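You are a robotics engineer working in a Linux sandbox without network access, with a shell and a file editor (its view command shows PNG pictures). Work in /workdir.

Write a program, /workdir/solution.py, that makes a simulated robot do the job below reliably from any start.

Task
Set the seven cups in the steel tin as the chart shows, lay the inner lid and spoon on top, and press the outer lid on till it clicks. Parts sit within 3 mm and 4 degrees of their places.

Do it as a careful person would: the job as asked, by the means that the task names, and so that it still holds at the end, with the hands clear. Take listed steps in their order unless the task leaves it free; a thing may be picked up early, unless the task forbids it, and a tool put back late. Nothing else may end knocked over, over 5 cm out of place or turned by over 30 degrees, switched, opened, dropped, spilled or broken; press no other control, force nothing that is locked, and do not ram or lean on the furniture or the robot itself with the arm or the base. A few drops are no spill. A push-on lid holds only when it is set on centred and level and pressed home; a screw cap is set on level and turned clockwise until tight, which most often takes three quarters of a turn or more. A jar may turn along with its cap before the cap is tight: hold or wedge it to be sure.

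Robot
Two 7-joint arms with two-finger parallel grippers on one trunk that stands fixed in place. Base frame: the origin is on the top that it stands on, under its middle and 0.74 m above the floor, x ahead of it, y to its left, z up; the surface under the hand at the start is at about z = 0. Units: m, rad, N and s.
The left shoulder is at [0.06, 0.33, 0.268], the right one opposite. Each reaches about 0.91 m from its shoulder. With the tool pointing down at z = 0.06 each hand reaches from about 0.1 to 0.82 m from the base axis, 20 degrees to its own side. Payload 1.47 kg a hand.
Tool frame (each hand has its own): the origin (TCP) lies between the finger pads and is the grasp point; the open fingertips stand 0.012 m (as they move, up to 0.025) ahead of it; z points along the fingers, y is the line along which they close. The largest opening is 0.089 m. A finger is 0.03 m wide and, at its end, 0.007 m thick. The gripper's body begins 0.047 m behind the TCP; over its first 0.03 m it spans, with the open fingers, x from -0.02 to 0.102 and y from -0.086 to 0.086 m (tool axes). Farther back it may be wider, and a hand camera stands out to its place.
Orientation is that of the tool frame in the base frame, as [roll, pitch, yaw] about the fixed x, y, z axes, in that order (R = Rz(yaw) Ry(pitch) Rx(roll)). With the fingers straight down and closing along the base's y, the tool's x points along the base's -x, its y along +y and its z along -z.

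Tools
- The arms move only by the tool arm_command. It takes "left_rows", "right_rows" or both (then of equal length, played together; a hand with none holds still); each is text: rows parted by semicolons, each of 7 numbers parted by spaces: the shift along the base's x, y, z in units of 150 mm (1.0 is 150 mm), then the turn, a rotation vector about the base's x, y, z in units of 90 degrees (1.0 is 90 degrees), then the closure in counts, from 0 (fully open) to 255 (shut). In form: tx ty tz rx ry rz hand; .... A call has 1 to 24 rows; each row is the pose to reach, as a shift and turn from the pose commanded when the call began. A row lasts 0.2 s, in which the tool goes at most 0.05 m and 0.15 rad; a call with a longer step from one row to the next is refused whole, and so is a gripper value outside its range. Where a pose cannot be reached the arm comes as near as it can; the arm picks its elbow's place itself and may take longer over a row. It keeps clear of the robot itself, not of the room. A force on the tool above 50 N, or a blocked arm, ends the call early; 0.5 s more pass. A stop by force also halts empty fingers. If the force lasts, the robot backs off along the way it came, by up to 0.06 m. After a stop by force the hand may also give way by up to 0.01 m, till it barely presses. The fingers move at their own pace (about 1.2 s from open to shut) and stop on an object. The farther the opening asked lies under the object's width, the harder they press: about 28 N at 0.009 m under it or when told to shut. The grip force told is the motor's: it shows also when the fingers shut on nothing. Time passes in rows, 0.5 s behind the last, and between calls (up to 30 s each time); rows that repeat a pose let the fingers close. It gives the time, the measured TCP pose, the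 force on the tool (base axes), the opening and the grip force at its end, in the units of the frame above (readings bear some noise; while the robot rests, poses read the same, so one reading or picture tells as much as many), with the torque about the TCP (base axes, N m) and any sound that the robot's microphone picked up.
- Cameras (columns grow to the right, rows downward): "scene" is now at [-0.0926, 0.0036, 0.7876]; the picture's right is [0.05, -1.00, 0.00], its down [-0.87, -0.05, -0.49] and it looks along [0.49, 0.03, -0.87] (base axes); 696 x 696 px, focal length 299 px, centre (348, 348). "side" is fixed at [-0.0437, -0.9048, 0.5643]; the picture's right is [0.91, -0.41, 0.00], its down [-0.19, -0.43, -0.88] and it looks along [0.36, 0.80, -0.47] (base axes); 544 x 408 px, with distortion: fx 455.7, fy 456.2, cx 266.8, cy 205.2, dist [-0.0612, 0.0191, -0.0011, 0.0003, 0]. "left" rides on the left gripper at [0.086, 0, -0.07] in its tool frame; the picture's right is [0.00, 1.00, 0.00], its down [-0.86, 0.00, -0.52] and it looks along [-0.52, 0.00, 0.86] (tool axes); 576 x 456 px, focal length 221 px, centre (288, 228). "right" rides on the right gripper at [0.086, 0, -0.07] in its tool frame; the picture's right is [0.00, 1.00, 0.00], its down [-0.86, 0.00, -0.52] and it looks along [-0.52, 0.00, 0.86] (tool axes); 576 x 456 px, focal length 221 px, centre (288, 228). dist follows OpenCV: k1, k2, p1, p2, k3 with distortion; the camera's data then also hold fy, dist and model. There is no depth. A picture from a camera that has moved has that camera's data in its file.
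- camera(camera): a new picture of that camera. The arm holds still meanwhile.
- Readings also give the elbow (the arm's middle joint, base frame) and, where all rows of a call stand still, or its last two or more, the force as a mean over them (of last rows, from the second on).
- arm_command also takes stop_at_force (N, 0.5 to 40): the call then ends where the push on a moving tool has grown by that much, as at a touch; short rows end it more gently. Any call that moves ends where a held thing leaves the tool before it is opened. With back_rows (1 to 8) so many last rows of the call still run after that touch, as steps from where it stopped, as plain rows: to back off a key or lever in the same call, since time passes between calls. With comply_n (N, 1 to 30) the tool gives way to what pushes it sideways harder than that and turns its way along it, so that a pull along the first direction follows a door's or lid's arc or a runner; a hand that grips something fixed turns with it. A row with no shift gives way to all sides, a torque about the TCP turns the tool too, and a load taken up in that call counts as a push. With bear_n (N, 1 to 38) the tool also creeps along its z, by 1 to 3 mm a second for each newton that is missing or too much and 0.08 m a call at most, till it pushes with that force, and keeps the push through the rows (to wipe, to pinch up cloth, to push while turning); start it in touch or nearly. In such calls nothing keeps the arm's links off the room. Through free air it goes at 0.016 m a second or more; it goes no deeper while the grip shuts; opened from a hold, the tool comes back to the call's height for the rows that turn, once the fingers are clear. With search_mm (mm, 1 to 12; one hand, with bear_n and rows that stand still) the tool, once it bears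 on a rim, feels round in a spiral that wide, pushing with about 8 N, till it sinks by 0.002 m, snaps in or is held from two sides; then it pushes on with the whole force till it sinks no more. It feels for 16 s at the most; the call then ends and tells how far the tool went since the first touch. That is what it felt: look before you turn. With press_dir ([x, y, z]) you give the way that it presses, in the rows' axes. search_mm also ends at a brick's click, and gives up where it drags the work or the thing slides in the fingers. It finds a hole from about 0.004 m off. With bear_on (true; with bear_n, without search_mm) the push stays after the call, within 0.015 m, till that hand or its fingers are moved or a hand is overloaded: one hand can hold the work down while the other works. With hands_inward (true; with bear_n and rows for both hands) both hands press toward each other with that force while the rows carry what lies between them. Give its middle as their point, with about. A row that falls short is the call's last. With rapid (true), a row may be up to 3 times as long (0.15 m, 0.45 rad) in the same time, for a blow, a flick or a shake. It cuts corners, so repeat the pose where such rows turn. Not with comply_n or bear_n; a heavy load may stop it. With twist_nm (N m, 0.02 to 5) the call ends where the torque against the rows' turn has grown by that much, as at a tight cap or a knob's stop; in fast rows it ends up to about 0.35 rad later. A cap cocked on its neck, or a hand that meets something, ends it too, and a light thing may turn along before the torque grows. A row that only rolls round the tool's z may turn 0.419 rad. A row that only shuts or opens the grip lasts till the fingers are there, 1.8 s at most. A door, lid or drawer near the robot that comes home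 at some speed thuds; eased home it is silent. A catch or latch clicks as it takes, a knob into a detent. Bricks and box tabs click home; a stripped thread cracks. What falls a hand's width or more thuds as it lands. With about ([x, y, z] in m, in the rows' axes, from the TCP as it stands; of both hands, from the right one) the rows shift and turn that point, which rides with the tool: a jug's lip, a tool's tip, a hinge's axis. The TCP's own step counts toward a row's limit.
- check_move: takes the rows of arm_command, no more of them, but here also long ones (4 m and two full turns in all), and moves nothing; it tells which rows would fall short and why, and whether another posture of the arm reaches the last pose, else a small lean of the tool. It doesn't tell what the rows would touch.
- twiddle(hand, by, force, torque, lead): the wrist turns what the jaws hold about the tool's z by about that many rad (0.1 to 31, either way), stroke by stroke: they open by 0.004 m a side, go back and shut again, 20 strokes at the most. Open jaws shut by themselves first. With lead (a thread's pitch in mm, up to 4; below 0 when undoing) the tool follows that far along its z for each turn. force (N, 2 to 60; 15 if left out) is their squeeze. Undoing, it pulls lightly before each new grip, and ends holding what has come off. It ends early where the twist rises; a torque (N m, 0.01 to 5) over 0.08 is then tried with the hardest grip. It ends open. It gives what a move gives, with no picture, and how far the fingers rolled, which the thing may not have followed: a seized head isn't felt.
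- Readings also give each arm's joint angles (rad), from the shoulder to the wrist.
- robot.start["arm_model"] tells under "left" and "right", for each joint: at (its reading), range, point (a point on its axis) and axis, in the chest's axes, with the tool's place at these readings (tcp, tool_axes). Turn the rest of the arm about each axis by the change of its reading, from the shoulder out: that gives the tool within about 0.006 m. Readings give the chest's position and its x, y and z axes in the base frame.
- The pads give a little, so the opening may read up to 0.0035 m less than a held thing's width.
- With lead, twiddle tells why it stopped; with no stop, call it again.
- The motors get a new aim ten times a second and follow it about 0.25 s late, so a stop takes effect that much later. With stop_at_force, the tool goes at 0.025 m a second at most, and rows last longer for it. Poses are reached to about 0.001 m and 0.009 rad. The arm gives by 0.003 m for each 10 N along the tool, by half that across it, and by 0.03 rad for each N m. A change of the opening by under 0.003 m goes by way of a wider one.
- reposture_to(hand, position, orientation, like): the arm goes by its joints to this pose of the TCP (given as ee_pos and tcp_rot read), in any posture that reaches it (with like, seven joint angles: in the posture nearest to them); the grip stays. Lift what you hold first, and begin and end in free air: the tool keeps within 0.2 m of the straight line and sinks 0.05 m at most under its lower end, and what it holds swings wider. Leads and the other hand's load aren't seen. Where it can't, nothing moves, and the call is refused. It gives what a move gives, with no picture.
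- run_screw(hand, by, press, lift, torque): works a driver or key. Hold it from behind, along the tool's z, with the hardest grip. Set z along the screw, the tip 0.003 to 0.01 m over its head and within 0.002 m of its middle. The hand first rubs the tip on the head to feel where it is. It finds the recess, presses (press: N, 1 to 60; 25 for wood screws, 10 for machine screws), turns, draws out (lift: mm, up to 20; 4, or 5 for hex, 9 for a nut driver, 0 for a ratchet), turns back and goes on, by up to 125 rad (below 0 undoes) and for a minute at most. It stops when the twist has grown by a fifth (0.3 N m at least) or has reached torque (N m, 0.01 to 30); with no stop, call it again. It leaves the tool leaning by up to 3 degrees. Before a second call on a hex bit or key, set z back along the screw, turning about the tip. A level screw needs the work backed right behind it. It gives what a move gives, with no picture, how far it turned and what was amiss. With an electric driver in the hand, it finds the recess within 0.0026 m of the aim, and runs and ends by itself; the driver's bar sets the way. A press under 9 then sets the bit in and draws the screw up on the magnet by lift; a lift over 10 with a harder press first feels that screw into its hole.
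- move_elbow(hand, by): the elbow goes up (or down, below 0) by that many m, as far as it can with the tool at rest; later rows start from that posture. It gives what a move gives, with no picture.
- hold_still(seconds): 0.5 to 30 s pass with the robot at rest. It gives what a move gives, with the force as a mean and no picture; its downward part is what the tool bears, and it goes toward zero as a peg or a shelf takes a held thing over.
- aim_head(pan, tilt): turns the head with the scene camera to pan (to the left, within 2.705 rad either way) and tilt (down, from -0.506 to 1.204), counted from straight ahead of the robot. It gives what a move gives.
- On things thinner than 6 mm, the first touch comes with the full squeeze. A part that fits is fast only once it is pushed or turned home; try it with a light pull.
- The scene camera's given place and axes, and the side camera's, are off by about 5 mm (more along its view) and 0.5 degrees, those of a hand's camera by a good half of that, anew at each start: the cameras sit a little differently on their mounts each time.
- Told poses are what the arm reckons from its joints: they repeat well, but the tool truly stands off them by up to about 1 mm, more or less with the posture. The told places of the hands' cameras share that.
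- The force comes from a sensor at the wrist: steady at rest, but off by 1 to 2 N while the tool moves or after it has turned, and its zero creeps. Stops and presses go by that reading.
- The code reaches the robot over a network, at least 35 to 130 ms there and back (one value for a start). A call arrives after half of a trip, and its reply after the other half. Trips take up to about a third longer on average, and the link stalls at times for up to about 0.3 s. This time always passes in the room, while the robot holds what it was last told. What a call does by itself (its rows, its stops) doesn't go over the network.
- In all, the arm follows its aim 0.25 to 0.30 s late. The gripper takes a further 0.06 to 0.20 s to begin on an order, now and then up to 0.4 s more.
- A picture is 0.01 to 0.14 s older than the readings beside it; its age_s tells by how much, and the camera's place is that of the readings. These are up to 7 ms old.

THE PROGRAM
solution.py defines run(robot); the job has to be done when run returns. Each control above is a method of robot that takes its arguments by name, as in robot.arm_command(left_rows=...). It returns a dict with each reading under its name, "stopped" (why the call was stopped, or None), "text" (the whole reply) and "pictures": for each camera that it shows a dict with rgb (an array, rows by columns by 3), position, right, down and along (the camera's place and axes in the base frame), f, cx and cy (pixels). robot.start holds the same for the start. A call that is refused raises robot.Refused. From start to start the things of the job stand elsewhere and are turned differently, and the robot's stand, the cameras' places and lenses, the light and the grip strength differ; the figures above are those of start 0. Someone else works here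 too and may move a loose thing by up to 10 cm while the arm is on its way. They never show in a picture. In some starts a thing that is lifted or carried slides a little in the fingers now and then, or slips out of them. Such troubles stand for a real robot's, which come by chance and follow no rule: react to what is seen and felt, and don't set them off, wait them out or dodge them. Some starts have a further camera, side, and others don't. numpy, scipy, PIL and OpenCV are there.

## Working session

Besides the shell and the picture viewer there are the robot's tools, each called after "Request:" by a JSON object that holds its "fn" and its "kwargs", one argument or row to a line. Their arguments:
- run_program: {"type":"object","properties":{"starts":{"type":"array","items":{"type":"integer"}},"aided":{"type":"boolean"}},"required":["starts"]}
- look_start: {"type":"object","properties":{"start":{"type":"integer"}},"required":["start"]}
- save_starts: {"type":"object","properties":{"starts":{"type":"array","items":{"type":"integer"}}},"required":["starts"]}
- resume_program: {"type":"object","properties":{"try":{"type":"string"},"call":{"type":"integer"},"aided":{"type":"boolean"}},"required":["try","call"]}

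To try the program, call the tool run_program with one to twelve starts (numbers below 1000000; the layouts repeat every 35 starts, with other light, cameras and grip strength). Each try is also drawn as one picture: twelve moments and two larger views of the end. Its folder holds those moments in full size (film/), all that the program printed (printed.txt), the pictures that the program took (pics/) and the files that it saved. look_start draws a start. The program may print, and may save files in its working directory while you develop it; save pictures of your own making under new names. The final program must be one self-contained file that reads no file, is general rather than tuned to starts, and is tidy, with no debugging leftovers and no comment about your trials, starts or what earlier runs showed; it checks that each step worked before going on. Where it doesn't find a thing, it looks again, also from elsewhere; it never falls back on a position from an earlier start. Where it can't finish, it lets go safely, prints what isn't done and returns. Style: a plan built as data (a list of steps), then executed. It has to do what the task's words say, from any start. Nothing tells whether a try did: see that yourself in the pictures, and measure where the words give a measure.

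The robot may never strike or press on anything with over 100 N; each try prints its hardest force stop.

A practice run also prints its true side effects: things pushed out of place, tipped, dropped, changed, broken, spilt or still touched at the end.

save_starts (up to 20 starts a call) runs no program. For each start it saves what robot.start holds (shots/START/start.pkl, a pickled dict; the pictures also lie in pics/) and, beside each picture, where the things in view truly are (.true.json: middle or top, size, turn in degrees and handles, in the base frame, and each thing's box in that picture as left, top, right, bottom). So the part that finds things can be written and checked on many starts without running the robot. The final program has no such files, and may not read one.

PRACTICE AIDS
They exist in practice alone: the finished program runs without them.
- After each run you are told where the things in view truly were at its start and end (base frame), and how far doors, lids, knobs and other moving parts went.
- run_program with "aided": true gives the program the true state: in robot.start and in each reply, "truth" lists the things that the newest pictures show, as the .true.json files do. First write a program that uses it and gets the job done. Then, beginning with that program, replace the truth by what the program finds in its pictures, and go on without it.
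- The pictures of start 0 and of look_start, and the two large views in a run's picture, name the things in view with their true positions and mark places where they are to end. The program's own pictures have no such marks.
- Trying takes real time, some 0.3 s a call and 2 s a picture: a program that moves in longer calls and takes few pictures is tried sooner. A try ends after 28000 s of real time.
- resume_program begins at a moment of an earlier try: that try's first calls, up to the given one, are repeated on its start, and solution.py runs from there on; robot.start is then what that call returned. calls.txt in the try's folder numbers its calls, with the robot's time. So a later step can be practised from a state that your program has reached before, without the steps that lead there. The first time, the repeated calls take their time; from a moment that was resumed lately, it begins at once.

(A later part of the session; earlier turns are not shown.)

View /workdir/view/a.png

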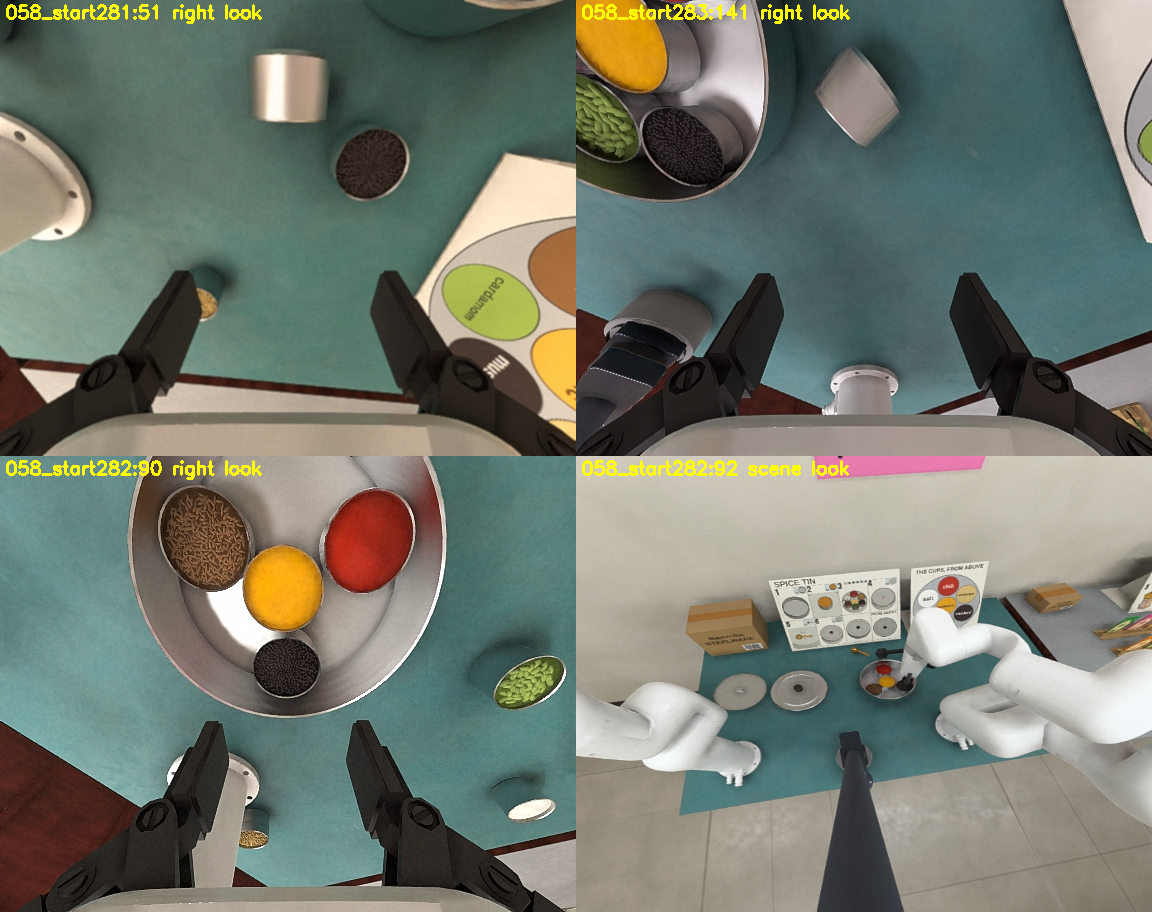

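```bash
cd /workdir/dev; wc -l src/*.py; cat src/1_head.py src/2_geom.py
```

```text
  115 src/1_head.py
  234 src/2_geom.py
  531 src/3_vision.py
  118 src/4_rig.py
  204 src/5_scout.py
  573 src/6_job.py
 1775 total
"""Pack the spice tin: seven cups as the chart shows, inner lid, spoon, outer lid.

Lengths are in metres and angles in radians, in the base frame. A pose of a hand
is (x, y, z, yaw, lean): yaw is the direction in which its camera sticks out, and
a positive lean tips the wrist that way, so that the fingers always close level.
"""
from collections import Counter
from contextlib import suppress
from copy import copy
from dataclasses import dataclass, replace
from itertools import islice, product

import cv2
import numpy as np
from scipy.ndimage import gaussian_filter1d, maximum_filter, maximum_filter1d, median_filter
from scipy.optimize import least_squares, linear_sum_assignment
from scipy.spatial import Delaunay
from scipy.spatial.transform import Rotation


# ---------------------------------------------------------------- the kit

@dataclass(frozen=True)
class Shape:
    radius: float         # of the whole outline
    edge: float           # radius of the circle by which a camera finds it
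    rim: float            # height of that circle above the part's foot
    top: float            # height of the whole part
    width: float = 0.0    # between the fingers
    hold: float = 0.0     # height of the TCP above the foot while it is held


CUP = Shape(radius=0.0285, edge=0.0284, rim=0.0355, top=0.036, width=0.057, hold=0.038)
SPICES = ("turmeric", "chili", "coriander", "mustard", "cardamom", "cumin", "salt")
SHAPES = {
    "tin": Shape(radius=0.0925, edge=0.0915, rim=0.0623, top=0.063),
    "inner lid": Shape(radius=0.0875, edge=0.0878, rim=0.0056, top=0.019, width=0.0215, hold=0.0323),
    "outer lid": Shape(radius=0.097, edge=0.0935, rim=0.0126, top=0.035, width=0.030, hold=0.0394),
    "spoon": Shape(radius=0.0135, edge=0.0135, rim=0.013, top=0.013, width=0.027, hold=0.028),
    **dict.fromkeys(SPICES, CUP),
    "salt": replace(CUP, rim=0.0363),   # against white, only the very top of the rim shows
}
BRIM_HOLD = 0.0496      # a cup that goes in next to others is held by its brim
SPOON_LENGTH = 0.0585   # from the middle of the bowl to the end of the handle
FLOOR = 0.004           # height of the tin's floor
RING = 0.0595           # from the middle of the tin to the middle of an outer cup
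BOARD_LEAN = np.radians(30)


@dataclass
class Step:
    action: str                 # the method of Job that does it
    part: str
    offset: tuple = (0, 0)      # the part's place from the tin's middle: up and left on the chart
    height: float = 0.0         # of its foot in that place
    hold: float = 0.0           # height of the TCP above its foot
    gap: float = 0.004          # how far above that place the first touch may come


@dataclass
class Load:
    """A part in the fingers."""
    part: str
    hold: float                 # height of the TCP above its foot
    width: float = 0.0          # between the fingers
    grasp: np.ndarray = None    # its foot in the tool frame
    turn: float = 0.0           # from the hand's yaw to the spoon's handle
    lean: float = 0.0           # of the hand, when the part is upright


@dataclass
class Lie:
    """How a part lies awry, and so how it can be gripped."""
    foot: np.ndarray
    direction: float            # across which the fingers close
    slope: float = 0.0          # down in that direction
    width: float = CUP.width    # between the fingers


@dataclass
class Stand:
    """Something that stands at the back: a board, a carton or the wall."""
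    foot: np.ndarray      # middle of its front edge on the table
    back: float           # direction from the front to the back
    length: float
    height: float
    lean: float = 0.0


@dataclass
class Move:
    """A way to carry a part. picks and puts list (cost, pose), the best first."""
    hand: str
    hold: float
    picks: list
    puts: list
    spot: np.ndarray = None     # a stop on the table, where the part cannot go straight to its place
    then: "Move" = None         # the move that goes on from there

    @property
    def cost(self):
        return sum(ways[0][0] for ways in (self.picks, self.puts) if ways) + (self.then.cost + 1 if self.then else 0)


class Setback(Exception):
    """A step has not worked as it should."""


class Blocked(Setback):
    """The arm could not go where it was meant to."""


class Jammed(Setback):
    """A part would not go down into its place."""


# ---------------------------------------------------------------- arm geometry

BASES = {"left": np.array([0.06, 0.33]), "right": np.array([0.06, -0.33])}
OTHER = {"left": "right", "right": "left"}
SHOULDER_Z, UPPER_ARM, FOREARM, WRIST_OFFSET, HAND = 0.268, 0.2977, 0.3512, 0.076, 0.247
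CAMERA_OUT = 0.086      # from the hand's axis to its camera
WIDE_OPEN = 0.0888
HOVER_Z = 0.14          # of an empty hand on its way
HIGH_Z = 0.23           # of a hand that must clear a lid standing askew
CARRY_Z = 0.079         # of a held part's foot on its way


def wrap(angle):
    return (angle + np.pi) % (2 * np.pi) - np.pi


def unit(angle):
    return np.stack([np.cos(angle), np.sin(angle)], -1)


def lifted(xy, z):
    return np.insert(xy, 2, z, axis=-1)


def tilted_axis(direction, slope):
    return lifted(np.sin(slope) * unit(direction), np.cos(slope))


def tool_axes(poses):
    yaw, lean = poses[..., 3], poses[..., 4]
    c, s, cl, sl = np.cos(yaw), np.sin(yaw), np.cos(lean), np.sin(lean)
    rows = [[c * cl, s, -c * sl], [s * cl, -c, -s * sl], [-sl, 0 * c, -cl]]
    return np.stack([np.stack(row, -1) for row in rows], -2)


def at_height(poses, z):
    result = poses.copy()
    result[..., 2] = z
    return result


def to_polar(hand, poses):
    """(reach, bearing, z, roll, lean) about the arm's own base."""
    x, y = np.moveaxis(poses[..., :2] - BASES[hand], -1, 0)
    bearing = np.arctan2(y, x)
    roll = wrap(poses[..., 3] - bearing)
    return np.stack([np.hypot(x, y), bearing, poses[..., 2], roll, poses[..., 4]], -1)


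def from_polar(hand, polar):
    reach, bearing, z, roll, lean = np.moveaxis(np.asarray(polar, float), -1, 0)
    x, y = np.moveaxis(BASES[hand] + reach[..., None] * unit(bearing), -1, 0)
    return np.stack([x, y, z, bearing + roll, lean], -1)


def line(start, goal, pace):
    """Poses on the straight way to the goal, pace apart at most."""
    change = np.r_[goal[:3] - start[:3], wrap(goal[3:] - start[3:])]
    rows = max(np.linalg.norm(change[:3]) / pace, np.linalg.norm(change[3:]) / 0.1)
    return start + change * np.linspace(0, 1, int(rows) + 2)[1:, None]


def sweep(hand, stations):
    """Poses on the way round the arm's base through these polar stations."""
    legs = []
    for a, b in zip(stations, stations[1:]):
        d = b - a
        rows = max(np.linalg.norm([d[0], d[1] * max(a[0], b[0]), d[2]]) / 0.035,
                   np.hypot(d[1] + d[3], d[4]) / 0.125)
        legs.append(a + d * np.linspace(0, 1, int(rows) + 2)[1:, None])
    return from_polar(hand, np.vstack(legs))


def wrist_place(hand, poses):
    """Reach, bearing and height of the wrist from the shoulder."""
    wrist = poses[..., :3] - HAND * tool_axes(poses)[..., 2] - np.r_[BASES[hand], SHOULDER_Z]
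    x, y, z = np.moveaxis(wrist, -1, 0)
    return np.hypot(x, y), np.arctan2(y, x), z


def in_reach(hand, poses):
    reach, _, z = wrist_place(hand, poses)
    return (reach > 0.222) & (np.hypot(reach - WRIST_OFFSET, z) < 0.637)


def arm_angles(hand, poses):
    """Bearing, upper arm's lean and elbow's bend, with the elbow straight up."""
    reach, bearing, z = wrist_place(hand, poses)
    span = np.clip(np.hypot(reach - WRIST_OFFSET, z), 0.06, 0.648)
    at_shoulder = np.arccos((UPPER_ARM**2 + span**2 - FOREARM**2) / (2 * UPPER_ARM * span))
    bend = np.arccos((span**2 - UPPER_ARM**2 - FOREARM**2) / (2 * UPPER_ARM * FOREARM))
    return bearing, np.arctan2(reach - WRIST_OFFSET, z) - at_shoulder, bend


def easy_posture(hand, pose):
    """Joint angles without any twist in the arm, for an upright hand."""
    bearing, lean, bend = arm_angles(hand, pose)
    shoulder, elbow = lean - 0.177, bend + 0.4
    sign = -1 if hand == "left" else 1
    return np.array([sign * bearing, shoulder, 0, elbow, 0, np.pi - shoulder - elbow,
                     sign * wrap(bearing - pose[3])])


def hand_balls(opening):
    """Balls (x, y, z, radius) in the tool frame that cover the hand and the wrist."""
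    half = opening / 2
    balls = [(0.092, 0, -0.08, 0.024), (0.06, 0, -0.105, 0.012), (-0.045, 0, -0.1, 0.028),
             (0, 0, -0.17, 0.045), (0, 0, -0.24, 0.055)]
    for side in (-1, 1):
        balls += [(x, side * (half + 0.0035), z, 0.005)
                  for x, z in product((-0.011, 0, 0.011), (0.017, 0.003))]
        balls += [(0, side * (half + out), z, radius) for out, z, radius in (
            (0.008, 0.002, 0.007), (0.008, -0.02, 0.013), (0.022, -0.036, 0.012), (0.035, -0.055, 0.013))]
        balls += [(0, side * 0.028, -0.075, 0.032), (0, side * 0.02, -0.12, 0.04)]
    return np.array(balls)


def hand_at(poses, opening):
    """Middles and radii of those balls for a hand at these poses."""
    balls = hand_balls(opening)
    return poses[..., None, :3] + balls[:, :3] @ np.swapaxes(tool_axes(poses), -1, -2), balls[:, 3]


def grip_poses(part, foot, hold, yaws, lean):
    """Poses that hold an upright part; a leaning hand turns about the ends of its pads."""
    poses = np.array([(*foot, yaw, lean) for yaw in yaws])
    poses[:, 2] += hold - 0.018 + (0 if part in SPICES else 0.014 * abs(np.sin(lean)))
    poses[:, :3] -= 0.018 * tool_axes(poses)[..., 2]
    return poses


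def room_for(part):
    return SPOON_LENGTH if part == "spoon" else SHAPES[part].radius


class Table:
    """What is known to stand on the table, and how near a hand comes to it."""

    def __init__(self):
        self.feet = {}          # part -> middle of its foot (the spoon's: of its bowl)
        self.doubts = {}        # part -> how far off that may be
        self.spoon_yaw = 0.0    # from the bowl to the handle
        self.stands = []
        self.used = list(BASES.values())    # all places at which something has stood
        self.shunned = [((0, 0), 0.18), *((base, 0.24) for base in BASES.values())]     # circles to stand nothing in

    def put(self, part, foot, doubt, yaw=None):
        self.feet[part], self.doubts[part] = foot, doubt
        self.used.append(foot[:2])
        if part == "spoon" and yaw is not None:
            self.spoon_yaw = yaw

    def taken(self, part, foot):
        """Whether another part is known to stand on the table where this one would."""
        return any(np.linalg.norm((foot - there)[:2]) < 0.6 * (SHAPES[part].radius + SHAPES[other].radius)
                   for other, there in self.feet.items() if other != part and there[2] < 0.002)

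    def drums(self, but):
        """(x, y, inner radius, outer radius, top) of everything that is round."""
        drums = [(0, 0, -1, 0.058, 0.13), (-0.09, 0, -1, 0.06, 0.9)]
        for base in BASES.values():
            drums += [(*base, -1, 0.064, 0.02), (*base, -1, 0.052, 0.33), (*base - (0.075, 0), -1, 0.03, 0.05)]
        for part, (x, y, z) in self.feet.items():
            shape = SHAPES[part]
            if part in but:
                continue
            drums.append((x, y, shape.radius - 0.002 if part == "tin" else -1, shape.radius, z + shape.rim))
            if part == "spoon":
                drums += [(*((x, y) + along * unit(self.spoon_yaw)), -1, 0.009, z + shape.top)
                          for along in (0.02, 0.035, 0.05)]
            elif shape.top > shape.rim:
                drums.append((x, y, -1, shape.width / 2, z + shape.top))
        return drums

    def distance(self, points, but=()):
        xy, z = points[..., :2], points[..., 2]
        least = np.full(z.shape, np.inf)
        for x, y, inner, outer, top in self.drums(but):
            radius = np.hypot(xy[..., 0] - x, xy[..., 1] - y)
            least = np.minimum(least, np.maximum(np.maximum(radius - outer, inner - radius), z - top))
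        for stand in self.stands:
            behind = (xy - stand.foot) @ unit(stand.back)
            beside = np.abs((xy - stand.foot) @ unit(stand.back + np.pi / 2)) - stand.length / 2
            before = z * np.sin(stand.lean) - behind * np.cos(stand.lean)
            least = np.minimum(least, np.maximum(np.maximum(before, beside), z - stand.height))
        return least

    def clearance(self, hand, poses, opening, but=(), load=None):
        """For each pose, the least gap round the hand, the elbow and a load."""
        points, radii = hand_at(poses, opening)
        gap = (self.distance(points, but) - radii).min(-1)
        bearing, lean, _ = arm_angles(hand, poses)
        elbow = np.concatenate([BASES[hand] + UPPER_ARM * np.sin(lean)[..., None] * unit(bearing),
                                SHOULDER_Z + UPPER_ARM * np.cos(lean)[..., None]], -1)
        gap = np.minimum(gap, self.distance(elbow, but) - 0.075)
        if load:
            ring = lifted(room_for(load.part) * unit(np.arange(16) * np.pi / 8), -load.hold)
            gap = np.minimum(gap, self.distance(poses[..., None, :3] + ring, but).min(-1))
        return gap

    def clear_paths(self, hand, start, goal, opening, load=None):
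        """Paths that keep off everything, the shortest first."""
        def gaps(poses):
            return self.clearance(hand, poses, opening, [load.part] if load else [], load)

        def detour(via):
            (reach, _), bearing, lift = via
            place = BASES[hand] + reach * unit(bearing)
            return np.linalg.norm(place - start[:2]) + np.linalg.norm(place - goal[:2]) + 3 * lift

        a, b = to_polar(hand, start), to_polar(hand, goal)
        reaches = ((0.25, 0), (0.33, 0), (0.42, 0), a[[0, 4]], b[[0, 4]])
        ways = [[a, b]]
        for (reach, lean), bearing, lift in sorted(product(reaches, np.arange(-1.5, 1.6, 0.3), (0, 0.08)), key=detour):
            z = max(a[2], b[2]) + lift
            turning = [np.array([reach, bearing, z, end[3], lean]) for end in (a, b)]
            ways.append([a, at_height(a, z), *turning, at_height(b, z), b] if lift else [a, *turning, b])
        needed = min(0.009, gaps(np.array([start, goal])).min() - 0.003)
        for path in (sweep(hand, way) for way in ways):
            if in_reach(hand, path[2:]).all() and gaps(path).min() > needed:
                yield path

    def free_spots(self, part, near):
        """Places between the things on the table with room for the part, the nearest first."""
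        if "tin" not in self.feet:      # it could be anywhere
            return []
        grid = np.array(list(product(np.arange(0, 0.7, 0.025), np.arange(-0.7, 0.7, 0.025), [-0.05])))
        grid = grid[Delaunay(self.used).find_simplex(grid[:, :2]) >= 0]
        for middle, least in [*self.shunned, (self.feet["tin"][:2], 0.1)]:
            grid = grid[np.linalg.norm(grid[:, :2] - middle, axis=1) > least]
        spots = grid[self.distance(grid, [part]) > room_for(part) + 0.025] * [1, 1, 0]
        return sorted(spots, key=lambda spot: np.linalg.norm(spot[:2] - near[:2]))
```

```bash
cd /workdir/dev; cat src/5_scout.py
```

```text
# ---------------------------------------------------------------- getting about and looking

PARKING = {"left": ((0.46, 1.3, 0.24), (0.46, 1.9, 0.24), (0.3, 1.9, 0.24), (0.26, 0, 0.36), (0.26, -0.35, 0.36)),
           "right": ((0.46, -2.0, 0.24), (0.34, -2.0, 0.24), (0.3, -1.2, 0.24), (0.26, 0, 0.36), (0.26, 0.35, 0.36))}
INBOARD = {"left": (0.3, -0.9, 0.33), "right": (0.3, 0.9, 0.33)}
SWING = 0.29            # how far from its place a hand may get while the arm untwists
LOOKOUTS = [(hand, (reach, bearing * (1 if hand == "right" else -1), 0.25, roll, 0))
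            for reach, roll in ((0.3, 0), (0.45, 0), (0.3, 1.6)) for hand in ("right", "left")
            for bearing in (-0.5, 0.3, 1.1, 1.8, -1.3)]


class Scout:
    """Moves the hands through free air and keeps track of what stands where."""

    def __init__(self, robot):
        self.rig = Rig(robot)
        self.table = Table()
        self.hand = "right"     # the working hand
        self.parked = set()
        self.load = None
        self.packed = set()     # the parts that are in their places
        self.up = 0.0           # direction in the tin that is up on the chart
        self.chart = None
        self.overviews = []

    def route(self, hand, goal, then=None):
        """A clear way to the goal that the arm can follow (and on to then), or None."""
        opening = self.rig.opening[hand] or self.rig.width(hand)
        paths = self.table.clear_paths(hand, self.rig.pose(hand), goal, opening, self.load)
        return next((path for path in islice(paths, 3) if self.rig.can_follow(hand, path, then)), None)

    def travel(self, hand, goal, then=None):
        path = self.route(hand, goal, then)
        if path is None:
            raise Blocked(f"no clear way for the {hand} hand")
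        self.parked.discard(hand)
        self.rig.follow(hand, path)

    def visit(self, hand, polar):
        """Go to this polar pose if there is ample room; tell whether the hand is there."""
        goal = from_polar(hand, polar)
        try:
            if self.table.clearance(hand, goal, WIDE_OPEN) > 0.025:
                self.travel(hand, goal)
                return True
        except Blocked:
            pass
        return False

    def park(self, hand):
        """Move the hand out of the way; the arm is untwisted where its swing cannot reach the wall."""
        if hand in self.parked:
            return
        wall = self.table.stands[0]
        places = [(*place, 0, 0) for place in PARKING[hand]]
        roomy = [place for place in (*places, (*INBOARD[hand], 0, 0))
                 if (wall.foot - from_polar(hand, place)[:2]) @ unit(wall.back) > SWING]
        if any(self.visit(hand, place) for place in roomy):
            self.rig.untwist(hand, self.rig.pose(hand))
        if not any(self.visit(hand, place) for place in places):
            raise Setback(f"no room to park the {hand} hand")
        self.parked.add(hand)

    def work_with(self, hand):
        self.park(OTHER[hand])
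        self.hand = hand

    def rise(self, z):
        pose = self.rig.pose(self.hand)
        if pose[2] >= z:
            return
        try:
            self.rig.move(self.hand, at_height(pose, z), 0.015)
        except Blocked:     # longer rows get past a spot at which the arm sticks
            self.rig.move(self.hand, at_height(pose, z), 0.045)

    def note(self, view):
        """Take in where the loose parts stand in this view, and which have gone."""
        table = self.table
        loose = set(SHAPES) - self.packed - {self.load and self.load.part}
        for part in loose & set(table.feet):
            shape, foot = SHAPES[part], table.feet[part]
            if view.doubt(foot) < shape.edge and view.shows_mat_at(foot + (0, 0, shape.rim), shape.edge):
                del table.feet[part]
        for sighting in find_parts(view):
            part, foot, doubt = sighting.part, sighting.foot, view.doubt(sighting.foot)
            if part in loose and not table.taken(part, foot):
                loose.remove(part)
                if (part not in table.feet or doubt < table.doubts[part]
                        or np.linalg.norm(foot - table.feet[part]) > 2 * doubt):
                    table.put(part, foot, doubt, sighting.yaw)

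    def measure(self, view, part):
        """Make the part's place exact from a near view. It is forgotten if it does not show there."""
        foot, yaw, shows = self.table.feet.pop(part, None), None, False
        if foot is not None and part == "spoon":
            foot, yaw, share = fit_spoon(view, foot, self.table.spoon_yaw, height_known=True)
            shows = share > 0.6
        elif foot is not None and part == "inner lid" and foot[2] > 0:
            foot, share = find_knob(view, foot)
            shows = share > 0.88
        elif foot is not None:
            shape = SHAPES[part]
            rim = find_rim(view, part, foot + (0, 0, shape.rim), shape.edge, 0.009, 0.001)
            foot = rim.middle - (0, 0, shape.rim)
            shows = rim.share > 0.4 and (part not in SPICES or cup_spice(view, rim.middle, part) == part)
        if not shows:
            raise Setback(f"the {part} does not show where it should")
        self.table.put(part, foot, 0.001, yaw)

    def look_about(self):
        for camera in (self.hand, "scene"):
            self.note(self.rig.look(camera))

    def look_down_on(self, foot):
        """A view with the camera straight above this place, or None."""
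        for hand, roll in product((self.hand, OTHER[self.hand]), (0, 1.3, -1.3, 2.4)):
            self.work_with(hand)
            self.rig.opening[hand] = WIDE_OPEN
            yaw = to_polar(hand, np.r_[foot, 0, 0])[1] + roll
            if self.visit(hand, to_polar(hand, np.r_[foot[:2] - CAMERA_OUT * unit(yaw), HOVER_Z, yaw, 0])):
                return self.rig.look(hand)

    def find_toppled(self, part, views):
        """(foot, direction of the axis) of a missing cup if it lies on its side in these views, or None."""
        places = [place for view in views for place in find_strays(view, self.table.feet)]
        while places and part not in self.table.feet:
            place = min(places, key=views[0].pixel_size)
            places = [other for other in places if np.linalg.norm(other - place) > 0.04]
            if view := self.look_down_on(place):
                self.note(view)
                foot, axis, share = fit_toppled(view, place)
                if share > 0.85:
                    return foot, axis

    def overview(self, view):
        """Take in a wide view: the parts, what stands at the back, and the chart."""
        self.note(view)
        if self.chart is None or len(self.overviews) < 8:
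            self.overviews.append(view)
            self.up, self.table.stands = find_stands(self.overviews)
            self.chart = read_chart(self.overviews, self.table.stands)

    def search(self, found):
        """Look from ever other places till found() holds; tell whether it does."""
        for hand, polar in LOOKOUTS:
            if found():
                return True
            self.work_with(hand)
            if self.visit(hand, polar):
                self.overview(self.rig.look(hand))
                self.overview(self.rig.look("scene"))
        return found()

    def draw_in(self):
        """Bring both hands up and back, and the arms into their easy postures."""
        for hand in BASES:
            polar = to_polar(hand, self.rig.pose(hand))
            polar[[0, 2]] = min(polar[0], 0.32), 0.3
            self.rig.move(hand, from_polar(hand, polar))
        for hand in BASES:
            bearing = to_polar(hand, self.rig.pose(hand))[1]
            self.rig.untwist(hand, from_polar(hand, [0.3, bearing, 0.3, 0, 0]))

    def calibrate(self, hand):
        """Find how the hand's camera sits, by turning the hand above the tin; tell whether that worked."""
        tin = SHAPES["tin"]
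        self.work_with(hand)
        reach, bearing, *_ = to_polar(hand, np.r_[self.table.feet["tin"], 0, 0])
        views = [self.rig.look(hand) for roll in (-2.1, -0.7, 0.7, 2.1)
                 if self.visit(hand, (np.clip(reach, 0.235, 0.68), bearing, HOVER_Z + 0.01, roll, 0))]
        for view in views:
            self.note(view)
        if len(views) < 2 or "tin" not in self.table.feet:
            return False
        middle = self.table.feet["tin"][:2]
        for reach, stretch in ((0.016, 0.005), (0.004, 0.002)):
            rims = [find_rim(view, "tin", lifted(middle, tin.rim), tin.edge, reach, stretch) for view in views]
            mount, middle, misfit = fit_mount(views, rims)
        if min(rim.share for rim in rims) < 0.5 or misfit > 0.8:
            return False
        self.rig.mounts[hand] = mount
        self.table.put("tin", lifted(middle, 0), 0.001)
        return True

    def survey(self):
        """Find all the parts, read the chart and calibrate the hands' cameras."""
        self.overviews = [self.rig.view(self.rig.robot.start, camera) for camera in BASES]
        self.overview(self.rig.view(self.rig.robot.start, "scene"))
        self.draw_in()
        self.overview(self.rig.look("scene"))
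        for hand in BASES:
            self.park(hand)
            self.overview(self.rig.look(hand))
        self.overview(self.rig.look("scene"))
        for hand in BASES:
            if not any(self.search(lambda: "tin" in self.table.feet) and self.calibrate(hand) for _ in range(3)):
                raise Setback(f"the {hand} camera could not be checked against the tin")
        self.overview(self.rig.look("scene"))
        if not self.search(lambda: self.chart and len(self.table.feet) == len(SHAPES)):
            missing = set(SHAPES) - set(self.table.feet) or ["chart"]
            raise Setback("not found: " + ", ".join(missing))
```

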